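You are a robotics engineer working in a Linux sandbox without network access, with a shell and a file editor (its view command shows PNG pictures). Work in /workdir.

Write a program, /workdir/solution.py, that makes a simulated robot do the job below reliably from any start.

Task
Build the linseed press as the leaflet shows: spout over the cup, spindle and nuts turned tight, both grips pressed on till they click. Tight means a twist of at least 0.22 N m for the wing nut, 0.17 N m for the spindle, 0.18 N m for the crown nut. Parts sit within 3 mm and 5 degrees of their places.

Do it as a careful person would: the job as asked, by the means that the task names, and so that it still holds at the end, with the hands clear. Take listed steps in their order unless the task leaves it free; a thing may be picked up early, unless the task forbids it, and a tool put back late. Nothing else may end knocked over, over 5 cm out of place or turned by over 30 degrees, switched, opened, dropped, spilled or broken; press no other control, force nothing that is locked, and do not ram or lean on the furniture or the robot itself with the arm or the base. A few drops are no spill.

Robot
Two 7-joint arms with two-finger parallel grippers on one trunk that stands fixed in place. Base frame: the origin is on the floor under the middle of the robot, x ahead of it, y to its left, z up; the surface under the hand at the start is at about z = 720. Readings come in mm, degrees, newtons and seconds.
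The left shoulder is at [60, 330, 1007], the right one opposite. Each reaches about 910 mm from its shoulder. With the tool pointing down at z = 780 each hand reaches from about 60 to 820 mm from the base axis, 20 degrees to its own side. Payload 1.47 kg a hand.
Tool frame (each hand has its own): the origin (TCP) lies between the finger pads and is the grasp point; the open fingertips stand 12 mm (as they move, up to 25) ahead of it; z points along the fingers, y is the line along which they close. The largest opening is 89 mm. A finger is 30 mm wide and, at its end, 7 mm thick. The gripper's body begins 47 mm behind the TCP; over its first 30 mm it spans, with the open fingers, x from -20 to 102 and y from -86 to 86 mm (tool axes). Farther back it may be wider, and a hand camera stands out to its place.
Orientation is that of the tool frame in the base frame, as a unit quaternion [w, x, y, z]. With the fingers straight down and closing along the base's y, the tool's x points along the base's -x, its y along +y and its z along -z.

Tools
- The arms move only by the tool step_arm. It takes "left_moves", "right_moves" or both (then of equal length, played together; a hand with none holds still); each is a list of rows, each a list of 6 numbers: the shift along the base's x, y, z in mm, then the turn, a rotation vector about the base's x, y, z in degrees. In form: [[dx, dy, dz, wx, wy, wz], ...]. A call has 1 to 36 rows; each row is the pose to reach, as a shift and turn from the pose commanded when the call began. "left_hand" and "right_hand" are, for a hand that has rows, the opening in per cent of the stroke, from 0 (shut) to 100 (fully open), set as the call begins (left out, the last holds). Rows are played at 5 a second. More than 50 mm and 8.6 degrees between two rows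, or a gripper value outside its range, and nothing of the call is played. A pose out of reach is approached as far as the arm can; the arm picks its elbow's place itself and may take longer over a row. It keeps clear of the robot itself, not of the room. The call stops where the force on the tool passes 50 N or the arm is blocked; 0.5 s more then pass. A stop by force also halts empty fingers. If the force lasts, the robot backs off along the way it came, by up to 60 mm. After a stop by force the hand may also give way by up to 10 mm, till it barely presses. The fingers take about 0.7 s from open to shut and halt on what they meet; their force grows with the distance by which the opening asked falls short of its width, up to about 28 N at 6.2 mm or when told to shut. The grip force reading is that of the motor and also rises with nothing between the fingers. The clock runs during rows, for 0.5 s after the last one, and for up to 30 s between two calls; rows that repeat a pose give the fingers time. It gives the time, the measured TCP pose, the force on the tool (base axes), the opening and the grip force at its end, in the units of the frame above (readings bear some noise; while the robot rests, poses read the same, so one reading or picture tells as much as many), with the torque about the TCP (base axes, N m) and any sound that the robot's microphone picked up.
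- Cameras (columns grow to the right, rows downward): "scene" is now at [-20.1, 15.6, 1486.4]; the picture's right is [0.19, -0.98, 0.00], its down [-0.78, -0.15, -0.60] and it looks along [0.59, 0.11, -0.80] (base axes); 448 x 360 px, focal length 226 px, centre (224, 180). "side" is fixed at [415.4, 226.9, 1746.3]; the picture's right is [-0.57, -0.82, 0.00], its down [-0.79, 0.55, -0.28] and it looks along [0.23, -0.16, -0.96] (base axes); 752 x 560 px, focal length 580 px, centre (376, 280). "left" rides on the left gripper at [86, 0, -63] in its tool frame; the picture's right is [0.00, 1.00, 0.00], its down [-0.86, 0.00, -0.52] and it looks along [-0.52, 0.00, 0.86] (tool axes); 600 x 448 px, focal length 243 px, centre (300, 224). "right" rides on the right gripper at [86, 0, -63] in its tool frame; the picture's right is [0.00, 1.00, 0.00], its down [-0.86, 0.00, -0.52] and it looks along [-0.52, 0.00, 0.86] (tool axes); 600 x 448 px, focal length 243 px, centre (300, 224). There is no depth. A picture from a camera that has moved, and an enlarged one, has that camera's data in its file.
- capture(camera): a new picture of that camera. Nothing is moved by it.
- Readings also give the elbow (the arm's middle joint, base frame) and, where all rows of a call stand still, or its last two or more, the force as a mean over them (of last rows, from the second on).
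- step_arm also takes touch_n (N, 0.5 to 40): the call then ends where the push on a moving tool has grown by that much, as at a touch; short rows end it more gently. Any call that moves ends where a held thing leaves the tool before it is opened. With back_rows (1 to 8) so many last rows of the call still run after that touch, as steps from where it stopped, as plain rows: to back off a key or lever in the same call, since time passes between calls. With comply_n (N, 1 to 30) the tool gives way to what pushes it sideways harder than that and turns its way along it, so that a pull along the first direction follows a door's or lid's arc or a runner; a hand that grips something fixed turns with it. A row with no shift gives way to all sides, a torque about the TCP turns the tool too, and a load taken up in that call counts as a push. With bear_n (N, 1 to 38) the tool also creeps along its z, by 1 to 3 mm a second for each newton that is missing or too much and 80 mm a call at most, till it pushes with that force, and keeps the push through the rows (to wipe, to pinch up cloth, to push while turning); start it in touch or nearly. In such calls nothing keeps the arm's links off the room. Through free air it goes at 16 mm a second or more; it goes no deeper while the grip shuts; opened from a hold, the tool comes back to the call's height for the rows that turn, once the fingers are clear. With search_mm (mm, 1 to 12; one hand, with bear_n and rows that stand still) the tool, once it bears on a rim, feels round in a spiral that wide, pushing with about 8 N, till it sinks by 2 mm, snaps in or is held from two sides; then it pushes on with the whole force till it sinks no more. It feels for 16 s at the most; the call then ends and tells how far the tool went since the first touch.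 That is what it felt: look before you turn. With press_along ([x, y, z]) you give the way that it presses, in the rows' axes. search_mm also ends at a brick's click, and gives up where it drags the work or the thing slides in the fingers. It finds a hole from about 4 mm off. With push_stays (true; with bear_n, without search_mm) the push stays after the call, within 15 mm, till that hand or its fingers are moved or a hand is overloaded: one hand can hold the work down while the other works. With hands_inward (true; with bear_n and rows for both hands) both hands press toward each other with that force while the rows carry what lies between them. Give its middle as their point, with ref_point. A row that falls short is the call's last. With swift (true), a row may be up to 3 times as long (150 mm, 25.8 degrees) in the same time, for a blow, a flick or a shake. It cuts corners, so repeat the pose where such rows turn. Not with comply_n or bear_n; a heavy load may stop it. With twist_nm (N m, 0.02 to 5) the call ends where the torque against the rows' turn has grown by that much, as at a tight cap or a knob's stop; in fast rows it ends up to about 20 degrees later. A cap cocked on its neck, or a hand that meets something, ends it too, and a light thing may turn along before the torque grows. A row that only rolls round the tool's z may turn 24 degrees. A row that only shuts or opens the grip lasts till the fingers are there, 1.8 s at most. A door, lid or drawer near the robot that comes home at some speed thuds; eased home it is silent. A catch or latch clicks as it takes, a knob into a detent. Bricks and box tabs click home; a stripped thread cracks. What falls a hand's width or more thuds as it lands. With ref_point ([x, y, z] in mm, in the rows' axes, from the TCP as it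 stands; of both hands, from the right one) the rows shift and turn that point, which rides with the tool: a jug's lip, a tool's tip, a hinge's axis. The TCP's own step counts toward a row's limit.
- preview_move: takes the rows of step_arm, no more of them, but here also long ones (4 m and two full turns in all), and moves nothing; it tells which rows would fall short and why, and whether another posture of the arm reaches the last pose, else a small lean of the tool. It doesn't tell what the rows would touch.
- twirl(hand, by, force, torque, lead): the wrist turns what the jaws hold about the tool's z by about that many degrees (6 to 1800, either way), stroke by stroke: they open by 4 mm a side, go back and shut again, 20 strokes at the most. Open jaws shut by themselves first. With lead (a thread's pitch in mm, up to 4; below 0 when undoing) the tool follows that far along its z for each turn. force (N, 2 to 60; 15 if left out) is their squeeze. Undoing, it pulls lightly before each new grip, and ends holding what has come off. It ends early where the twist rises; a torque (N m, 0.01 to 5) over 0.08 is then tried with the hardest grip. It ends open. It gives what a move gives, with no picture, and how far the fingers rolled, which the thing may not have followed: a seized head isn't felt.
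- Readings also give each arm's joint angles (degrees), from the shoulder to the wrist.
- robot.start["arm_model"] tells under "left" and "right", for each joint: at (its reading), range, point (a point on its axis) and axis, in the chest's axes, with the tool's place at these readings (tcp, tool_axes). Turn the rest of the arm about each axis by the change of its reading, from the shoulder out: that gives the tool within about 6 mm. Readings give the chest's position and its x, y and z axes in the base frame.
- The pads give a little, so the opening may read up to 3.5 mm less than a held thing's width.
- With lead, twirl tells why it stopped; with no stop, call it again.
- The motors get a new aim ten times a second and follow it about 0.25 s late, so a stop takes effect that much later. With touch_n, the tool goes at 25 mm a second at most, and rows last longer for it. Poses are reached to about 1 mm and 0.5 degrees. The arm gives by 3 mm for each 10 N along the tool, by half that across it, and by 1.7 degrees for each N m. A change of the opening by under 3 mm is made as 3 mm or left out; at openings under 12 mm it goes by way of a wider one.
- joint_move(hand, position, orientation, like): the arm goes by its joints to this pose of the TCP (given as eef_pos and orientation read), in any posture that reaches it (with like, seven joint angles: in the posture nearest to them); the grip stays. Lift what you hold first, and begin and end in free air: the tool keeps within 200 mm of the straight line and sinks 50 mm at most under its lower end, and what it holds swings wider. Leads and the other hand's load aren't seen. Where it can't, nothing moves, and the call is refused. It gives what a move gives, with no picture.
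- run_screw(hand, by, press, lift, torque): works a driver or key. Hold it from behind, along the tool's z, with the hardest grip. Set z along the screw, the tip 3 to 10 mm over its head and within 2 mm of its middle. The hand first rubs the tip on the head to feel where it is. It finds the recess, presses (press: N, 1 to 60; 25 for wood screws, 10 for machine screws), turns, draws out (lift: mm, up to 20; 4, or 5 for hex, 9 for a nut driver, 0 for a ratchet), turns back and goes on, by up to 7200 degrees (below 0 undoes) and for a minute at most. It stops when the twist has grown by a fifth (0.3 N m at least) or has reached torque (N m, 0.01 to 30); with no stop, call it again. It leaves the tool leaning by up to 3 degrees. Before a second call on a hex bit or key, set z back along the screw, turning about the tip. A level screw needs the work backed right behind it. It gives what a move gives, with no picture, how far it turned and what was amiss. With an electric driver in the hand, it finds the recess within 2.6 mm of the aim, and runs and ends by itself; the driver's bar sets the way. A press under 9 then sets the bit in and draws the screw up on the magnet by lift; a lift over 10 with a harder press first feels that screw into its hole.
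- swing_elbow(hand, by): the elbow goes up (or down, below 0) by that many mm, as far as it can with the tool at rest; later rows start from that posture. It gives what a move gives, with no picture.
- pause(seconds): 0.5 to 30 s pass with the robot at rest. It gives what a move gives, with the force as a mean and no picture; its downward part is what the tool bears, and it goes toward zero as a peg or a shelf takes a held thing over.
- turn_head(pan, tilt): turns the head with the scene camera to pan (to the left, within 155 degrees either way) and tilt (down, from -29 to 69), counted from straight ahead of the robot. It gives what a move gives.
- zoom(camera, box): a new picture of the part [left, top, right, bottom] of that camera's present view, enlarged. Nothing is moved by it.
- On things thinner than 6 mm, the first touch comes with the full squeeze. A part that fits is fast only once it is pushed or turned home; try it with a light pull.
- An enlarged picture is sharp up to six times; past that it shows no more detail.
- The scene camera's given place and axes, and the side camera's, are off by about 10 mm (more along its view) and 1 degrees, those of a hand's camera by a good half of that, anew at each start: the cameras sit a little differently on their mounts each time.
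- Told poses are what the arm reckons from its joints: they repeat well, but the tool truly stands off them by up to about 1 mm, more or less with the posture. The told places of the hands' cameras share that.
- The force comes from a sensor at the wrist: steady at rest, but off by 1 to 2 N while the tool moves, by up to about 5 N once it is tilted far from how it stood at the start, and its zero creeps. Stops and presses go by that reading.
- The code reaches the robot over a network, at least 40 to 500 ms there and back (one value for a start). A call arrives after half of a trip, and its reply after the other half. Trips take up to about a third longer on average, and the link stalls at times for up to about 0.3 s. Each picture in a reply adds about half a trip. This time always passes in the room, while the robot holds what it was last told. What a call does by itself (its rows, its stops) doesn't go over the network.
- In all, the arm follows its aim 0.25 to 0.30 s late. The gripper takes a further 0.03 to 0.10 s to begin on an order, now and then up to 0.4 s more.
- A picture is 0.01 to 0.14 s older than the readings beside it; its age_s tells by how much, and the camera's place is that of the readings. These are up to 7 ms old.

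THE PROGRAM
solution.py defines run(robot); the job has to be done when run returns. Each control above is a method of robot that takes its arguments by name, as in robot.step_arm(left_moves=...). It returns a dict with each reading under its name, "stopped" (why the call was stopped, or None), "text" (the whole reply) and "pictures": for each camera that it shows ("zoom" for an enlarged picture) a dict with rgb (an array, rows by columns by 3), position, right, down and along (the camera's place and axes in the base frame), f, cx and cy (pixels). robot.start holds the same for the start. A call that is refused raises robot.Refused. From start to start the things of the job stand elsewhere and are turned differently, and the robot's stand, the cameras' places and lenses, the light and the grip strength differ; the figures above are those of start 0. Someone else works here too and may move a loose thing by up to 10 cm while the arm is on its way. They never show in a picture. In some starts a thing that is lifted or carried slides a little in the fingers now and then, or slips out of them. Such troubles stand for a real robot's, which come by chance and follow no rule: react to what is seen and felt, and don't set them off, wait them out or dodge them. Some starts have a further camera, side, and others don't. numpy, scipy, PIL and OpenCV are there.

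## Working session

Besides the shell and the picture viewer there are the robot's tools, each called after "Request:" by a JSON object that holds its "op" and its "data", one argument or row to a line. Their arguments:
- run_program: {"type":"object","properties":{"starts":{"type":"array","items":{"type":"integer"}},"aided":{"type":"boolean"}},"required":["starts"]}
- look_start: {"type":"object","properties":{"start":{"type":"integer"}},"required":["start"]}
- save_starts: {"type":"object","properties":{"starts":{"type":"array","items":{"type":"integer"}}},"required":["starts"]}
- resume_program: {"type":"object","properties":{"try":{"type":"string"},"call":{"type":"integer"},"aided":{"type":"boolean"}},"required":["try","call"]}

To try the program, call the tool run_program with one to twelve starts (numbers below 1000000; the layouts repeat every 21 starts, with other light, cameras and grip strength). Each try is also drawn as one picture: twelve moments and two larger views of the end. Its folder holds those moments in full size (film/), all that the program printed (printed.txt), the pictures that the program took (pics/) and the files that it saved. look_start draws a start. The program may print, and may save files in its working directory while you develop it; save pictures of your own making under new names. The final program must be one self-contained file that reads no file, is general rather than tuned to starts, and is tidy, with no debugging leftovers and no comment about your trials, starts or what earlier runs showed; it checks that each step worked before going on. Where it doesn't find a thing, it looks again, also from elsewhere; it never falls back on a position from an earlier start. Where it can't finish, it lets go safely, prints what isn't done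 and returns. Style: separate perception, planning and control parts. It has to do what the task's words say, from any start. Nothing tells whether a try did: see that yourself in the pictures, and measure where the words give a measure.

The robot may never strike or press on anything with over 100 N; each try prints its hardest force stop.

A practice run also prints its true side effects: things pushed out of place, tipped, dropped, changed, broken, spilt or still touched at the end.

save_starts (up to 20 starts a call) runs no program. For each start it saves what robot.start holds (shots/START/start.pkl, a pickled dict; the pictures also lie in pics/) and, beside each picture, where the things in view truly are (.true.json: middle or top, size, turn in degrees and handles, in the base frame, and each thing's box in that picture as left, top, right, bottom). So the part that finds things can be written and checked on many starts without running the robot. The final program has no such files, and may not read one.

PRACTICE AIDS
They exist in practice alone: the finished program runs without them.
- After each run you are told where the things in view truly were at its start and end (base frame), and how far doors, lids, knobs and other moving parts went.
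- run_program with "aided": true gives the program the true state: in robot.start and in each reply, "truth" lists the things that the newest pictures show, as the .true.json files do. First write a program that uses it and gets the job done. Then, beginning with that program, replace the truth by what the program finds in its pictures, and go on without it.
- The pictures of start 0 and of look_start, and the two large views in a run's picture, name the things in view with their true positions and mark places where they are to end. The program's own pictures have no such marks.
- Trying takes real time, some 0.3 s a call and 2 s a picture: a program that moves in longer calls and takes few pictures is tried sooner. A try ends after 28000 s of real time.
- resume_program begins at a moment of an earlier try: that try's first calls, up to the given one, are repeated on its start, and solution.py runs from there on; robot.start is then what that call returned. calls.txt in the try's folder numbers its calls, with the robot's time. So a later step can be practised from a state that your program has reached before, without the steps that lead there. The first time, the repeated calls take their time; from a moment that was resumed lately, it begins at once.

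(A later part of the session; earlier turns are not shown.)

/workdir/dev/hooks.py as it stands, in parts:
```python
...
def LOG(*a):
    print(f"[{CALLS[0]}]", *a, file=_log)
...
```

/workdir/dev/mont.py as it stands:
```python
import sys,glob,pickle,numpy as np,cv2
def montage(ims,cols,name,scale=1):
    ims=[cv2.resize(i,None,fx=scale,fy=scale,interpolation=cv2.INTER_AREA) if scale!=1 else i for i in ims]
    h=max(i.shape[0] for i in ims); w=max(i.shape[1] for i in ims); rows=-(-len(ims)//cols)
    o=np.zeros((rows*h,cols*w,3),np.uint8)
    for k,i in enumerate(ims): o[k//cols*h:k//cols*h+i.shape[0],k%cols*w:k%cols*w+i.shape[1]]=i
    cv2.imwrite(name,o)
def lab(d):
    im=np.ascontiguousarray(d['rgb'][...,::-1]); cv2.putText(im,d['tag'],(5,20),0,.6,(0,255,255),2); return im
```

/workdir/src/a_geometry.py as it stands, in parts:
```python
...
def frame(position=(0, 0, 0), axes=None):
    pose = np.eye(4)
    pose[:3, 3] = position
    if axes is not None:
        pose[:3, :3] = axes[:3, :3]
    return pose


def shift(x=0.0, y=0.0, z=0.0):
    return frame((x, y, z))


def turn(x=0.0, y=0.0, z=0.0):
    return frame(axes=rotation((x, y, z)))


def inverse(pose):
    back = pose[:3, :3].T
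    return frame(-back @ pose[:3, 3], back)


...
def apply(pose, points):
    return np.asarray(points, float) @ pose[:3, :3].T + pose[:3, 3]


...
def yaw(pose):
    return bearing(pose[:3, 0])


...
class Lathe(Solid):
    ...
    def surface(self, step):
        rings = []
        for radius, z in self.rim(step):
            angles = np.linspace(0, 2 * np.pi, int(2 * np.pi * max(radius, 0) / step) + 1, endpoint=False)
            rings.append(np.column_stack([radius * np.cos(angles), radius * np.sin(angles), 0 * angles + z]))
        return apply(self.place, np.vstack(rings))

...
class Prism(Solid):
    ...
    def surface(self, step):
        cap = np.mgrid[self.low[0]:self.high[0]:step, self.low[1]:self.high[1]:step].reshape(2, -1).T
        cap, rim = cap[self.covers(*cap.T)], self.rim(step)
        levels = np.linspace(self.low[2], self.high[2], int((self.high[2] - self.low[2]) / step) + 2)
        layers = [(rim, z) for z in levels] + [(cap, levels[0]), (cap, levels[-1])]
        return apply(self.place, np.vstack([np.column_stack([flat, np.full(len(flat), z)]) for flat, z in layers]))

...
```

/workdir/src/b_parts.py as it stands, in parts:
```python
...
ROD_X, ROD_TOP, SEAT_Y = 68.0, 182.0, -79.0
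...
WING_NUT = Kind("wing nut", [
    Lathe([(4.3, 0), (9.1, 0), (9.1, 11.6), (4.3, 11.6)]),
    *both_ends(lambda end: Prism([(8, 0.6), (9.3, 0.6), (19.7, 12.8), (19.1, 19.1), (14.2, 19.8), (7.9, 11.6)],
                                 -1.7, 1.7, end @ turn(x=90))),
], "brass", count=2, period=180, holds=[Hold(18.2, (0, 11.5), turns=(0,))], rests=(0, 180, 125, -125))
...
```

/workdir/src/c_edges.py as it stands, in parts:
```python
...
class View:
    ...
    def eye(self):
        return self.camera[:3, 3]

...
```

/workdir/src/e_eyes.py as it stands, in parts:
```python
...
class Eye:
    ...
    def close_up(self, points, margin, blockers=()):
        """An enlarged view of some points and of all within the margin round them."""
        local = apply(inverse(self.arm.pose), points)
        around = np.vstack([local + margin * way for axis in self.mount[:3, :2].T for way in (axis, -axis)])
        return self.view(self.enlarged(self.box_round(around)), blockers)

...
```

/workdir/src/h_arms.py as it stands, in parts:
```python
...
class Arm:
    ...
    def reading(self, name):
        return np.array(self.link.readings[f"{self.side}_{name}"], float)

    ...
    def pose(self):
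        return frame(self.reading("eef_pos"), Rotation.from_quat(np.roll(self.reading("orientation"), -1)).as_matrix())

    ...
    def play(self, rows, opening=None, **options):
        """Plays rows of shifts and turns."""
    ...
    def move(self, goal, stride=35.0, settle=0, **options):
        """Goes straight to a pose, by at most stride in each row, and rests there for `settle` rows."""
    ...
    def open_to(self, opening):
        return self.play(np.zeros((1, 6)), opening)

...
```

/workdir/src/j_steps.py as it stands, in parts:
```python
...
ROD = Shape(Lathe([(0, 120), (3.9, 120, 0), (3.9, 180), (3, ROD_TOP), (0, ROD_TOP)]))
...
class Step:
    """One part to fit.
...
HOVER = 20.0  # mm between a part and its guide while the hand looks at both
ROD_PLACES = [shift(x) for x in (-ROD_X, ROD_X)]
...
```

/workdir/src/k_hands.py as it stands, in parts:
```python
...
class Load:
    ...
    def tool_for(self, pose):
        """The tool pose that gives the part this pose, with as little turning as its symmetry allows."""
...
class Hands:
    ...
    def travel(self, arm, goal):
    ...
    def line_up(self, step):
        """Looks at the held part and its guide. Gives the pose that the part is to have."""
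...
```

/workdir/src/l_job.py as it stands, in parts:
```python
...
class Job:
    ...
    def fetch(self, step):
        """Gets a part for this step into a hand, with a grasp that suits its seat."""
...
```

View /workdir/runs/014_start5/film.png

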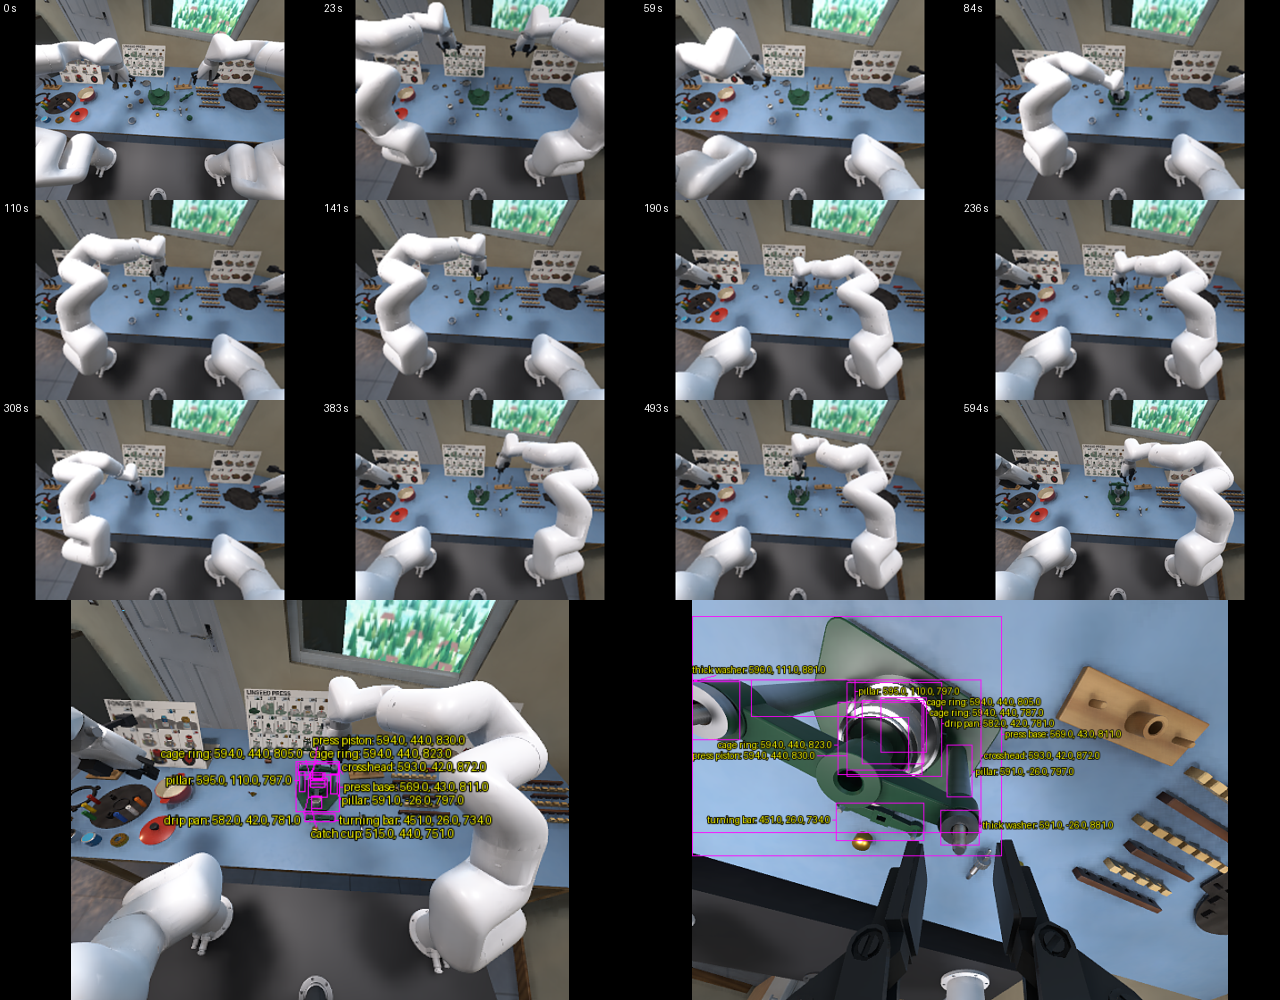

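```bash
cd /workdir && ls runs/014_start5/film runs/014_start5/dbg | tail -40; cat dev/pm.py; cat dev/lv.py; cat dev/e5.py; grep -n "search" runs/014_start5/log.txt | cut -c1-700
```

```text
0213_attempt_piston.jpg
0220_look_at_pillar.jpg
0228_look_in_hand_pillar.jpg
0229_look_at_press_base.jpg
0230_line_up_guide.jpg
0237_attempt_pillar.jpg
0242_look_at_pillar.jpg
0250_look_in_hand_pillar.jpg
0251_look_at_press_base.jpg
0252_line_up_guide.jpg
0259_attempt_pillar.jpg
0264_look_at_crosshead.jpg
0272_look_in_hand_crosshead.jpg
0273_look_at_press_base.jpg
0274_line_up_guide.jpg
0280_attempt_crosshead.jpg
0287_look_at_washer.jpg
0294_look_in_hand_washer.jpg
0295_look_at_press_base.jpg
0296_line_up_guide.jpg
0302_attempt_washer.jpg
0309_look_at_washer.jpg
0317_look_in_hand_washer.jpg
0318_look_at_press_base.jpg
0319_line_up_guide.jpg
0325_attempt_washer.jpg

runs/014_start5/film:
00_0s.png
01_23s.png
02_59s.png
03_84s.png
04_110s.png
05_141s.png
06_190s.png
07_236s.png
08_308s.png
09_383s.png
10_493s.png
11_594s.png
import sys,glob,cv2,os
sys.path.insert(0,'/workdir/dev')
from mont import montage
r=sys.argv[1]; a=int(sys.argv[2]); b=int(sys.argv[3]); sc=float(sys.argv[4]) if len(sys.argv)>4 else .62
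fs=[f for f in sorted(glob.glob(f'/workdir/runs/{r}/dbg/*.jpg')) if a<=int(os.path.basename(f)[:4])<=b and (len(sys.argv)<6 or any(k in f for k in sys.argv[5].split(',')))]
montage([cv2.imread(f) for f in fs],min(len(fs),int(1500/(600*sc))),'/tmp/m.png',sc)
import glob,os
os.chdir('/tmp')
for f in sorted(glob.glob('/workdir/src/*.py'))+['/workdir/dev/hooks.py']: exec(compile(open(f).read(),f,'exec'))
sys.path.insert(0,'/workdir/dev')
from mont import montage
def load(s):
    f=sorted(glob.glob(f'/workdir/runs/*_start{s}/survey.pkl'))[-1]; d=pickle.load(open(f,'rb'))
    d['views']=[View(p,c,[(finger_shape(88.8),t)]) for p,c,t in d['views']]
    return load_scene(d['scene']),d
def map_image(sc,scale=.4):
    h=sc.terrain().fine-TABLE; im=cv2.applyColorMap((255*np.sqrt(np.clip(h/330,0,1))).astype(np.uint8),cv2.COLORMAP_TURBO)
    return cv2.resize(np.ascontiguousarray(im[::-1,::-1]),None,fx=scale,fy=scale,interpolation=cv2.INTER_AREA)

def station(x, y, bearing_=0.0):
    axes = turn(z=180 + bearing_) @ DOWN @ turn(y=18)
    return frame(np.array([x, y, 1170.0]) - axes[:3, :3] @ CAMERA_MOUNT[:3, 3], axes)

def run(robot):
    robot = Spy(robot)
    link = Link(robot); arms = {s: Arm(link, s) for s in ('left', 'right')}
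    for a in arms.values(): a.rise(max(1080 - a.pose[2, 3], 0))
    views = []; wholes = []; cal = {}
    for x in (750, 440):
        for a, y in zip(arms.values(), (240, -240)):
            a.swing_to(station(x, y))
            if x == 750:
                t = time.process_time(); cal[a.side] = round(a.eye.calibrate(), 2); LOG('calib', cal, time.process_time() - t, a.eye.mount[:3, 3])
            views.append(a.eye.wide()); wholes.append(a.eye.whole())
    sc = Scene(); t = time.process_time(); sc.take_stock(views); t1 = time.process_time()
    sc.unknown = unknown_heights(wholes, sc.things)
    print(cal, {k.name: n for k, n in sc.missing().items()}, round(t1 - t, 1), round(time.process_time() - t1, 1), 'min score %.2f' % min(t.score for t in sc.things))
    pickle.dump(dict(scene=dump_scene(sc), start={k: v for k, v in robot.start.items()},
                     views=[(dict(rgb=v.rgb, f=v.focal, cx=v.centre[0] + .5, cy=v.centre[1] + .5), v.camera, v.blockers[0][1]) for v in views + wholes]), open('survey.pkl', 'wb'))
124:[144] 233.0 step_arm r 2x[0. 0. 0. 0. 0. 0.] {'bear_n': 8, 'search_mm': 3, 'press_along': [0, 0, -1]} -> [598.1, 42.4, 826.6] F [-0.1, 0.0, 0.7] w 37.2 [34, 41, 1, 83, -1, 52, 6] STOP in row 2 (right hand): it sank and bears again, or is held from two sides;  the right tool went since the first touch: [-2.5, -3.6, -5.3]
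152:[169] 291.2 step_arm l 2x[0. 0. 0. 0. 0. 0.] {'bear_n': 8, 'search_mm': 3, 'press_along': [0, 0, -1]} -> [593.4, 44.3, 815.2] F [1.7, -2.2, 5.1] w 56.8   the left tool went since the first touch: [-0.5, 1.4, -3.3]
225:[234] 420.1 step_arm r 2x[0. 0. 0. 0. 0. 0.] {'bear_n': 8, 'search_mm': 3, 'press_along': [0, 0, -1]} -> [588.0, 104.1, 862.8] F [3.2, -0.3, 5.1] M [0.15, -0.03, -0.05] w 18.5   the right tool went since the first touch: [-1.9, -0.6, -1.7]
250:[256] 467.9 step_arm r 2x[0. 0. 0. 0. 0. 0.] {'bear_n': 8, 'search_mm': 3, 'press_along': [0, 0, -1]} -> [593.1, -24.7, 866.4] F [0.5, -0.1, -1.4] w 18.5 [29, 33, 1, 89, 0, 58, -14] STOP in row 2 (right hand): it sank and bears again, or is held from two sides;  the right tool went since the first touch: [-1.2, -1.2, -0.3]
273:[277] 509.2 step_arm r 2x[0. 0. 0. 0. 0. 0.] {'bear_n': 8, 'search_mm': 3, 'press_along': [0, 0, -1]} -> [593.1, 41.9, 888.6] F [0.9, -0.3, -1.2] w 34.1 [34, 39, 1, 74, 0, 66, -39] STOP in row 2 (right hand): it sank and bears again, or is held from two sides;  the right tool went since the first touch: [-1.4, -2.0, -0.1]
298:[299] 548.3 step_arm l 2x[0. 0. 0. 0. 0. 0.] {'bear_n': 8, 'search_mm': 3, 'press_along': [0, 0, -1]} -> [596.0, 110.7, 903.1] F [-0.6, 0.2, 0.7] w 24.1 [22, 24, 0, 96, 0, 60, 6] STOP in row 2 (left hand): it sank and bears again, or is held from two sides;  the left tool went since the first touch: [-0.4, 0.6, -22.4]
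323:[322] 590.2 step_arm r 2x[0. 0. 0. 0. 0. 0.] {'bear_n': 8, 'search_mm': 3, 'press_along': [0, 0, -1]} -> [592.3, -25.9, 903.4] F [0.5, -0.2, 1.1] w 22.0 [29, 30, 1, 86, -1, 63, 2] STOP in row 2 (right hand): it sank and bears again, or is held from two sides;  the right tool went since the first touch: [-1.5, -1.0, -0.3]
```

```bash
cd /workdir && cat > dev/w1.py <<'EOF'
step = Step(WING_NUT, ROD, shift(z=162.6), ROD_TOP - 162.6, place=ROD_PLACES[0], steepest=3)
plan = job.fetch(step)
arm = hands.load.arm
hands.travel(arm, shift(z=step.entry + HOVER) @ plan.target @ inverse(hands.load.in_hand))
seat = hands.line_up(step)
load = hands.load
goal = load.tool_for(frame(seat[:3,3], load.pose))
goal = load.tool_for(frame(seat[:3,3], turn(z=yaw(load.pose))))
arm.move(shift(z=step.entry + 5) @ goal, 5, settle=2)
arm.move(shift(z=-2) @ goal, 1.5, touch_n=4)
LOG('height', arm.pose[2,3]-goal[2,3], 'inhand', load.in_hand[:3,3])
arm.eye.close_up(apply(load.pose, WING_NUT.shape.surface[::20]), 15)
def roll(by, **k):
    n = int(abs(by)/20)+1
    rows = np.outer(np.arange(1,n+1)/n, [0,0,0,0,0,-by])
    s = arm.play(rows, **k)
    LOG('   height %.2f' % (arm.pose[2,3]-goal[2,3]), 'yaw %.0f' % yaw(arm.pose), 'j7', arm.reading('joint angles')[6], 'M', arm.reading('moment'))
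    return s
for k in range(3):
    roll(45, bear_n=3, twist_nm=0.3)
arm.eye.close_up(apply(load.pose, WING_NUT.shape.surface[::20]), 15)
for k in range(3):
    arm.open_to(50); roll(-180); arm.open_to(0)
    roll(90, bear_n=3, twist_nm=0.3); roll(90, bear_n=3, twist_nm=0.3)
    arm.eye.close_up(apply(load.pose, WING_NUT.shape.surface[::20]), 15)
EOF
./mk '{"resume":"014_start5/ck_325.pkl","script":"w1.py"}'
```

```text
(no output)
```

Request:
{"op": "resume_program", "data": {
  "try": "014_start5",
  "call": 325,
  "aided": true
}}

```text
start 5: the program ran to its end; ended at 663 s after 43 calls; force stops 0; side effects: lp nut0 is still touched; picture: runs/015_start5/film.png
truly, at the start (base frame, mm): press base middle [569.0, 43.0, 811.0], turned -91.0 degrees; catch cup middle [450.0, 272.0, 736.0], turned -147.0 degrees; drip pan middle [741.0, 189.0, 729.0], turned 174.0 degrees; drain plate middle [700.0, 390.0, 726.0], turned -176.0 degrees; cage ring middle [326.0, 230.0, 731.0], turned 92.0 degrees; cage ring middle [614.0, 244.0, 731.0], turned 67.0 degrees; cage ring middle [665.0, 467.0, 731.0], turned 167.0 degrees; linseed puck middle [517.0, 191.0, 732.0], turned 81.0 degrees; press piston middle [379.0, -215.0, 738.0], turned 125.0 degrees; crosshead middle [594.0, -212.0, 732.0], turned -50.0 degrees; pillar middle [710.0, -129.0, 794.0], turned -82.0 degrees; thick washer middle [648.0, -107.0, 723.0], turned 63.0 degrees; pillar middle [727.0, -247.0, 794.0], turned -82.0 degrees; thick washer middle [447.0, -99.0, 723.0], turned 20.0 degrees; turning bar middle [451.0, 26.0, 734.0], turned 90.0 degrees; wing nut middle [459.0, -199.0, 730.0], turned 141.0 degrees
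truly, at the end (base frame, mm): press base middle [569.0, 43.0, 811.0], turned -91.0 degrees; catch cup middle [515.0, 44.0, 751.0], turned -149.0 degrees; drip pan middle [582.0, 42.0, 781.0], turned -91.0 degrees; drain plate middle [594.0, 43.0, 782.0], turned 165.0 degrees; cage ring middle [594.0, 44.0, 787.0], turned 49.0 degrees; cage ring middle [594.0, 44.0, 823.0], turned 36.0 degrees; cage ring middle [594.0, 44.0, 805.0], turned 89.0 degrees; linseed puck middle [593.0, 44.0, 800.0], turned 69.0 degrees; press piston middle [594.0, 44.0, 830.0], turned 155.0 degrees; crosshead middle [593.0, 42.0, 872.0], turned 89.0 degrees; pillar middle [595.0, 110.0, 797.0], turned -48.0 degrees; thick washer middle [591.0, -26.0, 881.0], turned 74.0 degrees; pillar middle [591.0, -26.0, 797.0], turned -46.0 degrees; thick washer middle [596.0, 111.0, 881.0], turned 47.0 degrees; turning bar middle [451.0, 26.0, 734.0], turned 90.0 degrees; wing nut middle [595.0, 111.0, 899.0], turned 134.0 degrees
built 13 calls 368 cpu 2
```

```bash
cd /workdir && ./lg 015_start5 326; ls runs/015_start5/pics | tail; cat dev/mont.py
```

```text
[326] PLAN wing nut 0.1s ('left' 7.0 'lean' 0 0 'tcp' array([0.  0.  29.55]) 'from' array([558.68 334.95 719.31]) 'to' array([596.17 110.68 883.9]) 34.2 30.2)
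[326] PLAN wing nut 0.0s ('left' 6.2 'lean' 0 0 'tcp' array([0.  0.  29.55]) 'from' array([460.75 -198.84 720.09]) 'to' array([596.17 110.68 883.9]) 34.2 30.2)
[327] 596.1 s r 1x[-21.71 -12.4 0.] -> [569.3 -38.6 931.9] F [0.3 -0.1 -0.1] w 35.6 
[328] 598.6 J r {'position': [337.7 -480.0 1083.5]} -> [337.3 -479.9 1083.5] F [0.4 0.3 -0.1] w 35.6 [-36 -45 0 140 12 71 -38] 
[329] 600.0 s r 3x[0. 0. 0.] -> [337.8 -479.8 1083.7] F [0.4 0.2 0.0] w 35.6 
[330] 601.6 s l 1x[0. 0. 0.] {'left_hand': 100.0} -> [338.0 480.1 1083.5] F [-0.3 0.0 0.1] w 88.8 
[331] 604.5 J l {'position': [460.7 -198.8 864.6]} -> [460.6 -199.8 864.6] F [-0.2 -0.1 -0.3] w 88.8 [52 45 1 69 -1 67 16] 
[332] 606.4 s l 5x[0. 0. -60.] -> [460.5 -198.7 804.3] F [-0.2 -0.1 -0.2] w 88.8 
[333] FIT look_at locate wing nut 0.81 n=365 at [458.87 -199.2 720.87] d [-1.88 -0.36 0.78] w [0. 0. -1.37]
[334] 608.5 s l 1x[-1.88 -0.36 -15.09 0. 0. -1.37] {'left_hand': 38.5} -> [459.3 -199.2 789.5] F [-0.2 -0.1 0.1] w 33.5 
[335] 611.2 s l 9x[-0. -0. -40.] {'touch_n': 5} -> [458.9 -198.7 750.0] F [0.1 -0.1 -0.1] w 33.5 
[336] 612.7 s l 1x[0. 0. 0.] {'left_hand': 0.0} -> [458.9 -198.8 750.0] F [0.1 -0.2 0.0] w 17.6 
[337] 614.7 s l 6x[0. 0. 55.] -> [458.9 -199.4 805.0] F [0.0 -0.3 -0.5] w 17.6 
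[338] 616.7 s l 5x[0. 0. 150.] -> [458.5 -199.4 954.9] F [-0.2 -0.1 0.1] w 17.6 
[339] 619.3 J l {'position': [596.1 110.9 954.5]} -> [595.9 111.4 954.6] F [-0.3 -0.1 -0.3] w 17.6 [20 22 3 91 -1 68 -68] 
[340] 620.8 s l 3x[0. 0. -1.25] -> [595.6 111.3 953.2] F [-0.4 0.0 -0.2] w 17.6 
[341] FIT look_in_hand sight_in_hand wing nut 0.73 n=476 at [595.64 111.33 923.67] d [0.02 0.2 0.47] w [0.27 -0.17 -0.11]
[342] FIT look_at_press refine base 0.82 n=395 at [593.25 42.42 720.73] d [-1.44 -0.22 -0.58] w [0. 0. -0.13]
[343] FIT line_up refine guide 0.81 n=151 at [595.04 110.2 721.41] d [0.16 -0.2 0.68] w [0. 0. -0.]
[344] 624.4 s l 6x[-1.09 -0.59 -15.37 -0.27 0.17 -0.18] -> [595.7 110.6 937.4] F [-0.3 0.0 -0.4] w 17.6 
[345] 628.1 s l 18x[-0. 0. -26.4] {'touch_n': 4} -> [595.2 110.5 921.1] F [-0.3 -0.1 0.3] w 17.6 [20 23 3 94 -1 63 -68] STOP in row 14 (left hand): touch; the commanded pose now lies on the row's line as far along as the tool got 
[345] height 7.562779651222172 inhand [0.05 -0.04 29.53]
[347] 630.0 s l 3x[0. 0. 0. 0. 0. -45.] {'bear_n': 3 'twist_nm': 0.3} -> [595.2 110.5 920.9] F [-1.9 0.5 3.0] w 17.6 
[347] height 7.36 yaw -136 j7 -111.4 M [0.04 0.02 0.05]
[348] 631.4 s l 3x[0. 0. 0. 0. 0. -45.] {'bear_n': 3 'twist_nm': 0.3} -> [595.2 110.4 920.8] F [-0.9 0.3 2.0] w 17.6 
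[348] height 7.26 yaw 179 j7 -154.1 M [0.02 -0.03 0.05]
[349] 632.8 s l 3x[0. 0. 0. 0. 0. -45.] {'bear_n': 3 'twist_nm': 0.3} -> [594.7 110.8 918.4] F [2.6 -2.0 -6.0] M [0.08 -0.13 0.04] w 17.6 
[349] height 4.86 yaw 133 j7 -176.4 M [0.08 -0.13 0.04]
[351] 634.9 s l 1x[0. 0. 0.] {'left_hand': 56.3} -> [594.7 110.9 918.5] F [-0.4 -0.3 -0.2] w 50.1 
[352] 637.8 s l 10x[0. 0. 0. 0. 0. 180.] -> [594.8 110.1 921.9] F [-0.1 0.0 -0.4] w 50.1 
[352] height 8.36 yaw -46 j7 -9.8 M [0. -0.02 0.02]
[353] 639.2 s l 1x[0. 0. 0.] {'left_hand': 0.0} -> [595.1 110.5 921.9] F [1.2 0.7 -0.3] w 17.6 
[354] 641.3 s l 5x[0. 0. 0. 0. 0. -90.] {'bear_n': 3 'twist_nm': 0.3} -> [595.0 110.4 921.5] F [-0.9 0.9 2.4] w 17.6 
[354] height 7.96 yaw -136 j7 -93.9 M [0.02 0.05 0.03]
[355] 643.1 s l 5x[0. 0. 0. 0. 0. -90.] {'bear_n': 3 'twist_nm': 0.3} -> [595.1 110.6 921.1] F [0.3 -0.6 1.5] w 17.6 
[355] height 7.56 yaw 133 j7 -176.5 M [0.05 -0.04 0.05]
[357] 644.8 s l 1x[0. 0. 0.] {'left_hand': 56.3} -> [594.9 110.5 919.8] F [-0.2 -0.1 0.1] w 50.1 
[358] 647.8 s l 10x[0. 0. 0. 0. 0. 180.] -> [595.2 110.6 920.2] F [-0.5 0.0 -0.1] w 50.1 
[358] height 6.66 yaw -46 j7 -9.5 M [0. -0.07 0.02]
[359] 649.2 s l 1x[0. 0. 0.] {'left_hand': 0.0} -> [595.1 110.5 920.0] F [-0.9 -0.3 -0.2] w 17.6 
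[360] 651.0 s l 5x[0. 0. 0. 0. 0. -90.] {'bear_n': 3 'twist_nm': 0.3} -> [595.1 110.5 919.7] F [-0.6 0.2 1.7] w 17.6 
[360] height 6.16 yaw -136 j7 -93.4 M [0.02 -0.02 0.04]
[361] 652.9 s l 5x[0. 0. 0. 0. 0. -90.] {'bear_n': 3 'twist_nm': 0.3} -> [595.1 110.6 919.4] F [-0.7 -0.3 3.6] w 17.6 
[361] height 5.86 yaw 134 j7 -176.5 M [0.07 -0.07 0.05]
[363] 654.8 s l 1x[0. 0. 0.] {'left_hand': 56.3} -> [595.0 110.6 918.6] F [-0.4 -0.4 -0.2] w 50.1 
[364] 657.6 s l 10x[0. 0. 0. 0. 0. 180.] -> [595.0 110.8 918.6] F [-0.3 -0.1 -0.3] w 50.1 
[364] height 5.06 yaw -46 j7 -9.7 M [0.01 -0.04 0.02]
[365] 659.0 s l 1x[0. 0. 0.] {'left_hand': 0.0} -> [595.1 110.7 918.8] F [0.3 0.3 -0.1] w 17.6 
[366] 660.9 s l 5x[0. 0. 0. 0. 0. -90.] {'bear_n': 3 'twist_nm': 0.3} -> [595.0 110.5 918.5] F [-0.6 0.1 2.3] w 17.6 
[366] height 4.96 yaw -137 j7 -93.8 M [0.05 -0.02 0.05]
[367] 662.7 s l 5x[0. 0. 0. 0. 0. -90.] {'bear_n': 3 'twist_nm': 0.3} -> [595.0 110.6 918.2] F [-0.2 0.0 1.9] w 17.6 
[367] height 4.66 yaw 134 j7 -176.6 M [0.05 0. 0.05]
392_zoom.json
392_zoom.png
396_zoom.json
396_zoom.png
403_zoom.json
403_zoom.png
409_zoom.json
409_zoom.png
415_zoom.json
415_zoom.png
import sys,glob,pickle,numpy as np,cv2
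def montage(ims,cols,name,scale=1):
    ims=[cv2.resize(i,None,fx=scale,fy=scale,interpolation=cv2.INTER_AREA) if scale!=1 else i for i in ims]
    h=max(i.shape[0] for i in ims); w=max(i.shape[1] for i in ims); rows=-(-len(ims)//cols)
    o=np.zeros((rows*h,cols*w,3),np.uint8)
    for k,i in enumerate(ims): o[k//cols*h:k//cols*h+i.shape[0],k%cols*w:k%cols*w+i.shape[1]]=i
    cv2.imwrite(name,o)
def lab(d):
    im=np.ascontiguousarray(d['rgb'][...,::-1]); cv2.putText(im,d['tag'],(5,20),0,.6,(0,255,255),2); return im
```

```bash
cd /workdir && cat > dev/pp.py <<'EOF'
import sys,glob,cv2
sys.path.insert(0,'/workdir/dev')
from mont import montage
r=sys.argv[1]; n=int(sys.argv[2]); sc=float(sys.argv[3]) if len(sys.argv)>3 else .62
fs=sorted(glob.glob(f'/workdir/runs/{r}/pics/*.png'))[-n:]
import numpy as np
montage([(255*(cv2.imread(f)/255.)**.75).astype(np.uint8) for f in fs],min(len(fs),int(1500/(600*sc))),'/tmp/m.png',sc)
EOF
python3 dev/pp.py 015_start5 5 .5
```

```text
(no output)
```

View /tmp/m.png

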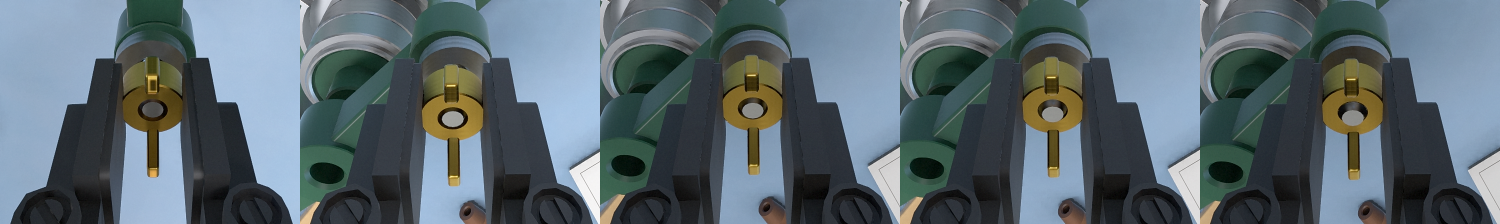

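```bash
cd /workdir && cat > dev/w2.py <<'EOF'
arm = hands.arms['left']
def roll(by, step=20, **k):
    n = int(abs(by)/step)+1
    rows = np.outer(np.arange(1,n+1)/n, [0,0,0,0,0,-by])
    s = arm.play(rows, **k)
    LOG('   z %.2f' % (arm.pose[2,3]), 'yaw %.1f' % yaw(arm.pose), 'j7', arm.reading('joint angles')[6], 'M', arm.reading('moment'))
    return s
arm.open_to(50); roll(-360+0*90) if 0 else roll(-180); 
arm.move(frame((595.1,110.5,918.0), arm.aim))
arm.open_to(0)
roll(90, bear_n=3, twist_nm=0.3)
for k in range(9):
    arm.open_to(50); roll(-180); arm.open_to(0)
    s = roll(180, bear_n=3, twist_nm=0.1)
    if s: break
for k in range(14):
    s = roll(4)
    robot.pause(seconds=0.5)
    if arm.reading('moment')[2] > 0.33: break
arm.eye.close_up(apply(arm.pose, [(0,0,25)]), 35)
arm.open_to(50)
arm.eye.close_up(apply(arm.pose, [(0,0,25)]), 35)
EOF
python3 - <<'EOF'
import pickle
d=pickle.load(open('/workdir/runs/015_start5/ck_368.pkl','rb')); print(d.keys(), d['calls'])
EOF
wc -l runs/015_start5/calls.txt; tail -2 runs/015_start5/calls.txt | cut -c1-200
./mk '{"resume":"015_start5/ck_368.pkl","script":"w2.py"}'
```

```text
dict_keys(['scene', 'mounts', 'start', 'calls']) 368
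368 runs/015_start5/calls.txt
367 662.7 s step_arm
368 663.0 s zoom
```

Request:
{"op": "resume_program", "data": {
  "try": "015_start5",
  "call": 368,
  "aided": true
}}

```text
start 5: the program ran to its end; ended at 746 s after 53 calls; force stops 0; side effects: none; picture: runs/016_start5/film.png
truly, at the start (base frame, mm): press base middle [569.0, 43.0, 811.0], turned -91.0 degrees; catch cup middle [450.0, 272.0, 736.0], turned -147.0 degrees; drip pan middle [741.0, 189.0, 729.0], turned 174.0 degrees; drain plate middle [700.0, 390.0, 726.0], turned -176.0 degrees; cage ring middle [326.0, 230.0, 731.0], turned 92.0 degrees; cage ring middle [614.0, 244.0, 731.0], turned 67.0 degrees; cage ring middle [665.0, 467.0, 731.0], turned 167.0 degrees; linseed puck middle [517.0, 191.0, 732.0], turned 81.0 degrees; press piston middle [379.0, -215.0, 738.0], turned 125.0 degrees; crosshead middle [594.0, -212.0, 732.0], turned -50.0 degrees; pillar middle [710.0, -129.0, 794.0], turned -82.0 degrees; thick washer middle [648.0, -107.0, 723.0], turned 63.0 degrees; pillar middle [727.0, -247.0, 794.0], turned -82.0 degrees; thick washer middle [447.0, -99.0, 723.0], turned 20.0 degrees; turning bar middle [451.0, 26.0, 734.0], turned 90.0 degrees; wing nut middle [459.0, -199.0, 730.0], turned 141.0 degrees
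truly, at the end (base frame, mm): press base middle [569.0, 43.0, 811.0], turned -91.0 degrees; catch cup middle [515.0, 44.0, 751.0], turned -149.0 degrees; drip pan middle [582.0, 42.0, 781.0], turned -91.0 degrees; cage ring middle [594.0, 44.0, 787.0], turned 49.0 degrees; cage ring middle [594.0, 44.0, 823.0], turned 36.0 degrees; cage ring middle [594.0, 44.0, 805.0], turned 89.0 degrees; press piston middle [594.0, 44.0, 830.0], turned 155.0 degrees; crosshead middle [593.0, 42.0, 872.0], turned 89.0 degrees; pillar middle [595.0, 110.0, 797.0], turned -48.0 degrees; pillar middle [591.0, -26.0, 797.0], turned -46.0 degrees; thick washer middle [596.0, 111.0, 881.0], turned 18.0 degrees; turning bar middle [451.0, 26.0, 734.0], turned 90.0 degrees; wing nut middle [595.0, 111.0, 896.0], turned 62.0 degrees; wing nut middle [558.0, 335.0, 730.0], turned 82.0 degrees; spindle middle [436.0, -147.0, 732.0], turned -125.0 degrees; crown nut middle [392.0, 38.0, 729.0], turned -100.0 degrees
built 13 calls 421 cpu 1
```

```bash
cd /workdir && ./lg 016_start5 369 | grep -v "left_hand\|pause"; python3 dev/pp.py 016_start5 2 .6
```

```text
[371] 668.7 s l 10x[0. 0. 0. 0. 0. 180.] -> [595.4 110.0 917.1] F [-0.6 0.3 -0.1] w 50.1 
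[371] z 917.10 yaw -46.2 j7 -9.5 M [-0.03 -0.1 0.02]
[372] 669.7 s l 1x[-0.1 -0.1 -0.1] -> [595.4 109.9 916.9] F [-0.4 -0.4 0.1] w 50.1 
[374] 673.0 s l 5x[0. 0. 0. 0. 0. -90.] {'bear_n': 3 'twist_nm': 0.3} -> [594.7 110.2 916.4] F [-0.7 0.6 2.4] w 17.6 
[374] z 916.40 yaw -136.4 j7 -93.4 M [0.01 -0.03 0.01]
[376] 677.2 s l 10x[0. 0. 0. 0. 0. 180.] -> [594.7 110.3 914.3] F [-0.3 -0.4 -0.3] w 50.1 
[376] z 914.30 yaw 43.8 j7 74.3 M [0.04 -0.04 0.01]
[378] 683.1 s l 10x[0. 0. 0. 0. 0. -180.] {'bear_n': 3 'twist_nm': 0.1} -> [595.4 110.6 913.9] F [-0.5 0.5 2.4] w 17.6 
[378] z 913.90 yaw -136.4 j7 -95.2 M [0.03 0. 0.02]
[380] 687.3 s l 10x[0. 0. 0. 0. 0. 180.] -> [595.0 110.0 913.5] F [-0.4 -0.1 -0.2] w 50.1 
[380] z 913.50 yaw 43.7 j7 72.6 M [0.02 -0.06 0.01]
[382] 692.0 s l 10x[0. 0. 0. 0. 0. -180.] {'bear_n': 3 'twist_nm': 0.1} -> [595.3 110.7 912.1] F [0.6 1.6 2.0] w 17.6 
[382] z 912.10 yaw -136.2 j7 -97.2 M [0.05 -0.02 0.03]
[384] 696.4 s l 10x[0. 0. 0. 0. 0. 180.] -> [594.9 109.9 911.2] F [-0.8 -0.4 -0.4] w 50.1 
[384] z 911.20 yaw 44.0 j7 72.0 M [0.06 -0.1 0.02]
[386] 701.4 s l 10x[0. 0. 0. 0. 0. -180.] {'bear_n': 3 'twist_nm': 0.1} -> [595.4 110.6 910.3] F [-0.9 0.4 2.0] w 17.6 
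[386] z 910.30 yaw -136.2 j7 -98.7 M [0.02 -0.03 0.05]
[388] 705.9 s l 10x[0. 0. 0. 0. 0. 180.] -> [595.0 110.5 908.8] F [-0.7 -0.3 -0.5] w 50.1 
[388] z 908.80 yaw 44.0 j7 71.2 M [0.05 -0.1 0.02]
[390] 710.4 s l 10x[0. 0. 0. 0. 0. -180.] {'bear_n': 3 'twist_nm': 0.1} -> [595.1 110.5 909.0] F [0.4 -0.4 0.7] w 17.6 [-4 27 32 95 -16 62 -30] STOP in row 7 (left hand): the torque grew by the amount asked; 
[390] z 909.00 yaw -62.4 j7 -30.2 M [0.03 -0.07 -0.03]
[391] 711.5 s l 1x[0. 0. 0. 0. 0. -4.] -> [595.1 110.5 909.0] F [-0.1 -0.3 -0.1] w 17.6 
[391] z 909.00 yaw -66.2 j7 -33.7 M [0.01 -0.11 0.07]
[393] 713.9 s l 1x[0. 0. 0. 0. 0. -4.] -> [595.1 110.5 909.0] F [-0.5 -0.2 -0.2] w 17.6 
[393] z 909.00 yaw -70.3 j7 -37.6 M [0.04 -0.07 0.03]
[395] 716.2 s l 1x[0. 0. 0. 0. 0. -4.] -> [595.1 110.5 909.0] F [-0.6 0.1 -0.1] w 17.6 
[395] z 909.00 yaw -74.2 j7 -41.3 M [-0.01 -0.07 0.04]
[397] 718.6 s l 1x[0. 0. 0. 0. 0. -4.] -> [595.1 110.5 909.0] F [-0.4 -0.4 -0.4] w 17.6 
[397] z 909.00 yaw -78.4 j7 -45.3 M [0.07 -0.07 0.03]
[399] 720.9 s l 1x[0. 0. 0. 0. 0. -4.] -> [595.1 110.5 909.0] F [-0.7 0.0 -0.2] w 17.6 
[399] z 909.00 yaw -82.5 j7 -49.0 M [-0.01 -0.08 0.03]
[401] 723.3 s l 1x[0. 0. 0. 0. 0. -4.] -> [595.1 110.5 908.9] F [-0.4 -0.1 -0.5] w 17.6 
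[401] z 908.90 yaw -86.1 j7 -52.5 M [0.02 -0.04 0.05]
[403] 725.6 s l 1x[0. 0. 0. 0. 0. -4.] -> [595.1 110.5 908.9] F [-0.4 -0.2 0.0] w 17.6 
[403] z 908.90 yaw -90.3 j7 -56.5 M [0.03 -0.07 0.06]
[405] 727.9 s l 1x[0. 0. 0. 0. 0. -4.] -> [595.0 110.5 909.0] F [-0.8 -0.5 -0.2] w 17.6 
[405] z 909.00 yaw -94.3 j7 -60.2 M [0.02 -0.08 0.11]
[407] 730.2 s l 1x[0. 0. 0. 0. 0. -4.] -> [595.0 110.5 909.0] F [-0.5 0.3 -0.2] w 17.6 
[407] z 909.00 yaw -98.2 j7 -63.9 M [0. -0.08 0.07]
[409] 732.5 s l 1x[0. 0. 0. 0. 0. -4.] -> [595.0 110.5 909.0] F [-0.6 0.0 -0.3] w 17.6 
[409] z 909.00 yaw -102.3 j7 -67.8 M [0.04 -0.08 0.05]
[411] 734.8 s l 1x[0. 0. 0. 0. 0. -4.] -> [595.0 110.5 909.0] F [-0.9 -0.6 -0.1] w 17.6 
[411] z 909.00 yaw -106.2 j7 -71.5 M [0.04 -0.08 0.07]
[413] 737.2 s l 1x[0. 0. 0. 0. 0. -4.] -> [595.0 110.5 909.0] F [-0.3 0.1 -0.1] w 17.6 
[413] z 909.00 yaw -110.1 j7 -75.1 M [0. -0.05 0.06]
[415] 739.6 s l 1x[0. 0. 0. 0. 0. -4.] -> [595.0 110.5 909.0] F [-0.4 0.1 -0.2] w 17.6 
[415] z 909.00 yaw -114.3 j7 -79.0 M [0.02 -0.11 0.06]
[417] 741.9 s l 1x[0. 0. 0. 0. 0. -4.] -> [595.0 110.5 909.0] F [-0.8 -0.1 0.0] w 17.6 
[417] z 909.00 yaw -118.2 j7 -82.7 M [-0.01 -0.11 0.06]
```

```bash
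cd /workdir && cat > dev/w2.py <<'EOF'
arm = hands.arms['left']
def roll(by, step=20, dz=0, **k):
    n = int(abs(by)/step)+1
    rows = np.outer(np.arange(1,n+1)/n, [0,0,dz,0,0,-by])
    s = arm.play(rows, **k)
    LOG('   z %.2f' % (arm.pose[2,3]), 'yaw %.1f' % yaw(arm.pose), 'j7', arm.reading('joint angles')[6], 'M', arm.reading('moment'))
    return s
roll(-180, dz=5)
for k in range(5):
    arm.open_to(0)
    s = roll(180, 12, dz=-0.75, twist_nm=0.2)
    if s: break
    arm.open_to(50); roll(-180)
for k in range(16):
    s = roll(3)
    if arm.reading('moment')[2] > 0.45: break
arm.eye.close_up(apply(arm.pose, [(0,0,25)]), 35)
arm.open_to(50)
arm.eye.close_up(apply(arm.pose, [(0,0,25)]), 35)
EOF
./mk '{"resume":"016_start5/ck_421.pkl","script":"w2.py"}'
```

```text
(no output)
```

Request:
{"op": "resume_program", "data": {
  "try": "016_start5",
  "call": 421,
  "aided": true
}}

```text
start 5: the program ran to its end; ended at 801 s after 33 calls; force stops 0; side effects: none; picture: runs/017_start5/film.png
truly, at the start (base frame, mm): press base middle [569.0, 43.0, 811.0], turned -91.0 degrees; catch cup middle [450.0, 272.0, 736.0], turned -147.0 degrees; drip pan middle [741.0, 189.0, 729.0], turned 174.0 degrees; drain plate middle [700.0, 390.0, 726.0], turned -176.0 degrees; cage ring middle [326.0, 230.0, 731.0], turned 92.0 degrees; cage ring middle [614.0, 244.0, 731.0], turned 67.0 degrees; cage ring middle [665.0, 467.0, 731.0], turned 167.0 degrees; linseed puck middle [517.0, 191.0, 732.0], turned 81.0 degrees; press piston middle [379.0, -215.0, 738.0], turned 125.0 degrees; crosshead middle [594.0, -212.0, 732.0], turned -50.0 degrees; pillar middle [710.0, -129.0, 794.0], turned -82.0 degrees; thick washer middle [648.0, -107.0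, 723.0], turned 63.0 degrees; pillar middle [727.0, -247.0, 794.0], turned -82.0 degrees; thick washer middle [447.0, -99.0, 723.0], turned 20.0 degrees; turning bar middle [451.0, 26.0, 734.0], turned 90.0 degrees; wing nut middle [459.0, -199.0, 730.0], turned 141.0 degrees
truly, at the end (base frame, mm): press base middle [569.0, 43.0, 811.0], turned -91.0 degrees; catch cup middle [515.0, 44.0, 751.0], turned -148.0 degrees; drip pan middle [582.0, 42.0, 781.0], turned -91.0 degrees; cage ring middle [594.0, 44.0, 787.0], turned 49.0 degrees; cage ring middle [594.0, 44.0, 823.0], turned 36.0 degrees; cage ring middle [594.0, 44.0, 805.0], turned 89.0 degrees; press piston middle [594.0, 44.0, 830.0], turned 155.0 degrees; crosshead middle [593.0, 43.0, 872.0], turned 89.0 degrees; pillar middle [595.0, 110.0, 797.0], turned -48.0 degrees; thick washer middle [591.0, -26.0, 881.0], turned 74.0 degrees; pillar middle [591.0, -26.0, 797.0], turned -46.0 degrees; thick washer middle [596.0, 111.0, 881.0], turned 18.0 degrees; turning bar middle [451.0, 26.0, 734.0], turned 90.0 degrees; wing nut middle [595.0, 111.0, 894.0], turned 67.0 degrees; spindle middle [436.0, -147.0, 732.0], turned -125.0 degrees; crown nut middle [392.0, 38.0, 729.0], turned -100.0 degrees
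built 13 calls 454 cpu 1
```

```bash
cd /workdir && ./lg 017_start5 421 | grep -v "left_hand\|pause" | grep -v " s l 1x"; python3 dev/pp.py 017_start5 2 .6
```

```text
[423] 749.7 s l 10x[0. 0. 5. 0. 0. 180.] -> [595.6 111.2 914.6] F [-0.8 -0.1 -0.4] w 49.7 
[423] z 914.60 yaw 61.8 j7 87.5 M [0.03 -0.12 0.01]
[425] 755.1 s l 16x[0. 0. -0.75 0. 0. -180.] {'twist_nm': 0.2} -> [595.0 110.3 913.7] F [-1.4 0.3 2.2] w 17.6 
[425] z 913.70 yaw -118.5 j7 -82.9 M [0.06 -0.08 0.01]
[427] 759.4 s l 10x[0. 0. 0. 0. 0. 180.] -> [595.2 111.1 912.8] F [-0.5 0.0 -0.8] w 50.1 
[427] z 912.80 yaw 62.1 j7 87.0 M [0.02 -0.07 0.02]
[429] 764.7 s l 16x[0. 0. -0.75 0. 0. -180.] {'twist_nm': 0.2} -> [594.9 110.1 912.3] F [-0.9 0.0 -0.3] w 17.6 
[429] z 912.30 yaw -118.4 j7 -82.7 M [0.03 -0.07 -0.02]
[431] 769.0 s l 10x[0. 0. 0. 0. 0. 180.] -> [595.9 110.7 912.3] F [-0.6 -0.5 -0.7] w 50.1 
[431] z 912.30 yaw 61.8 j7 86.8 M [0.08 -0.08 0.02]
[433] 774.4 s l 16x[0. 0. -0.75 0. 0. -180.] {'twist_nm': 0.2} -> [595.2 110.6 911.8] F [-0.1 -0.4 -0.3] w 17.6 
[433] z 911.80 yaw -118.4 j7 -82.6 M [0.03 -0.03 -0.01]
[435] 778.4 s l 10x[0. 0. 0. 0. 0. 180.] -> [595.7 110.7 911.7] F [-0.4 0.2 -0.1] w 50.1 
[435] z 911.70 yaw 61.8 j7 86.9 M [-0.01 -0.05 0.01]
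[437] 783.8 s l 16x[0. 0. -0.75 0. 0. -180.] {'twist_nm': 0.2} -> [595.1 110.4 911.3] F [-0.2 -0.2 -0.3] w 17.6 [-7 28 36 95 -18 63 -66] STOP in row 16 (left hand): the torque grew by the amount asked; 
[437] z 911.30 yaw -99.4 j7 -65.7 M [0.01 -0.06 -0.06]
[438] z 911.30 yaw -101.9 j7 -68.0 M [0. -0.02 0.23]
[439] z 911.30 yaw -104.8 j7 -70.8 M [-0.02 -0.1 0.28]
[440] z 911.30 yaw -108.0 j7 -73.7 M [0.02 -0.12 0.23]
[441] z 911.30 yaw -111.0 j7 -76.6 M [0.03 -0.08 0.22]
[442] z 911.30 yaw -114.1 j7 -79.5 M [0.06 -0.09 0.19]
[443] z 911.30 yaw -117.1 j7 -82.2 M [0.04 -0.09 0.2]
[444] z 911.30 yaw -120.2 j7 -85.2 M [0. -0.14 0.14]
[445] z 911.40 yaw -123.1 j7 -87.8 M [0.09 -0.08 0.13]
[446] z 911.40 yaw -126.1 j7 -90.9 M [0.09 -0.01 0.14]
[447] z 911.40 yaw -128.6 j7 -93.3 M [-0.08 0. 0.31]
[448] z 911.40 yaw -131.8 j7 -96.3 M [-0.1 0. 0.35]
[449] z 911.40 yaw -134.5 j7 -98.8 M [0.22 -0.09 0.35]
[450] z 911.40 yaw -137.4 j7 -101.5 M [0.04 0.05 0.35]
[451] z 911.40 yaw -140.6 j7 -104.4 M [-0.07 -0.02 0.56]
```

```bash
cd /workdir && cat > dev/w2.py <<'EOF'
arm = hands.arms['left']
def roll(by, step=20, dz=0, **k):
    n = int(abs(by)/step)+1
    rows = np.outer(np.arange(1,n+1)/n, [0,0,dz,0,0,-by])
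    s = arm.play(rows, **k)
    LOG('   z %.2f' % (arm.pose[2,3]), 'yaw %.1f' % yaw(arm.pose), 'w', arm.width, 'M', arm.reading('moment'), 'F', arm.force, [l for l in arm.link.readings['text'].split('\n') if 'sound' in l or 'crack' in l])
    return s
roll(-27)
arm.open_to(0)
roll(25)
for k in range(26):
    s = roll(3)
    if arm.reading('moment')[2] > 2.5: break
arm.open_to(50)
arm.eye.close_up(apply(arm.pose, [(0,0,25)]), 35)
EOF
./mk '{"resume":"017_start5/ck_454.pkl","script":"w2.py"}'
```

```text
(no output)
```

Request:
{"op": "resume_program", "data": {
  "try": "017_start5",
  "call": 454,
  "aided": true
}}

```text
start 5: the program ran to its end; ended at 835 s after 32 calls; force stops 0; side effects: none; picture: runs/018_start5/film.png
truly, at the start (base frame, mm): press base middle [569.0, 43.0, 811.0], turned -91.0 degrees; catch cup middle [450.0, 272.0, 736.0], turned -147.0 degrees; drip pan middle [741.0, 189.0, 729.0], turned 174.0 degrees; drain plate middle [700.0, 390.0, 726.0], turned -176.0 degrees; cage ring middle [326.0, 230.0, 731.0], turned 92.0 degrees; cage ring middle [614.0, 244.0, 731.0], turned 67.0 degrees; cage ring middle [665.0, 467.0, 731.0], turned 167.0 degrees; linseed puck middle [517.0, 191.0, 732.0], turned 81.0 degrees; press piston middle [379.0, -215.0, 738.0], turned 125.0 degrees; crosshead middle [594.0, -212.0, 732.0], turned -50.0 degrees; pillar middle [710.0, -129.0, 794.0], turned -82.0 degrees; thick washer middle [648.0, -107.0, 723.0], turned 63.0 degrees; pillar middle [727.0, -247.0, 794.0], turned -82.0 degrees; thick washer middle [447.0, -99.0, 723.0], turned 20.0 degrees; turning bar middle [451.0, 26.0, 734.0], turned 90.0 degrees; wing nut middle [459.0, -199.0, 730.0], turned 141.0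 degrees
truly, at the end (base frame, mm): press base middle [569.0, 44.0, 811.0], turned -91.0 degrees; catch cup middle [515.0, 44.0, 751.0], turned -148.0 degrees; drip pan middle [582.0, 43.0, 781.0], turned -91.0 degrees; cage ring middle [594.0, 44.0, 787.0], turned 49.0 degrees; cage ring middle [594.0, 44.0, 823.0], turned 36.0 degrees; cage ring middle [594.0, 45.0, 805.0], turned 89.0 degrees; press piston middle [594.0, 45.0, 830.0], turned 155.0 degrees; crosshead middle [593.0, 43.0, 872.0], turned 89.0 degrees; pillar middle [595.0, 111.0, 797.0], turned -48.0 degrees; thick washer middle [592.0, -25.0, 881.0], turned 74.0 degrees; pillar middle [592.0, -25.0, 797.0], turned -45.0 degrees; thick washer middle [596.0, 111.0, 881.0], turned 18.0 degrees; turning bar middle [451.0, 26.0, 734.0], turned 90.0 degrees; wing nut middle [595.0, 111.0, 894.0], turned 28.0 degrees; wing nut middle [558.0, 335.0, 730.0], turned 82.0 degrees; spindle middle [436.0, -147.0, 732.0], turned -125.0 degrees
built 13 calls 486 cpu 1
```

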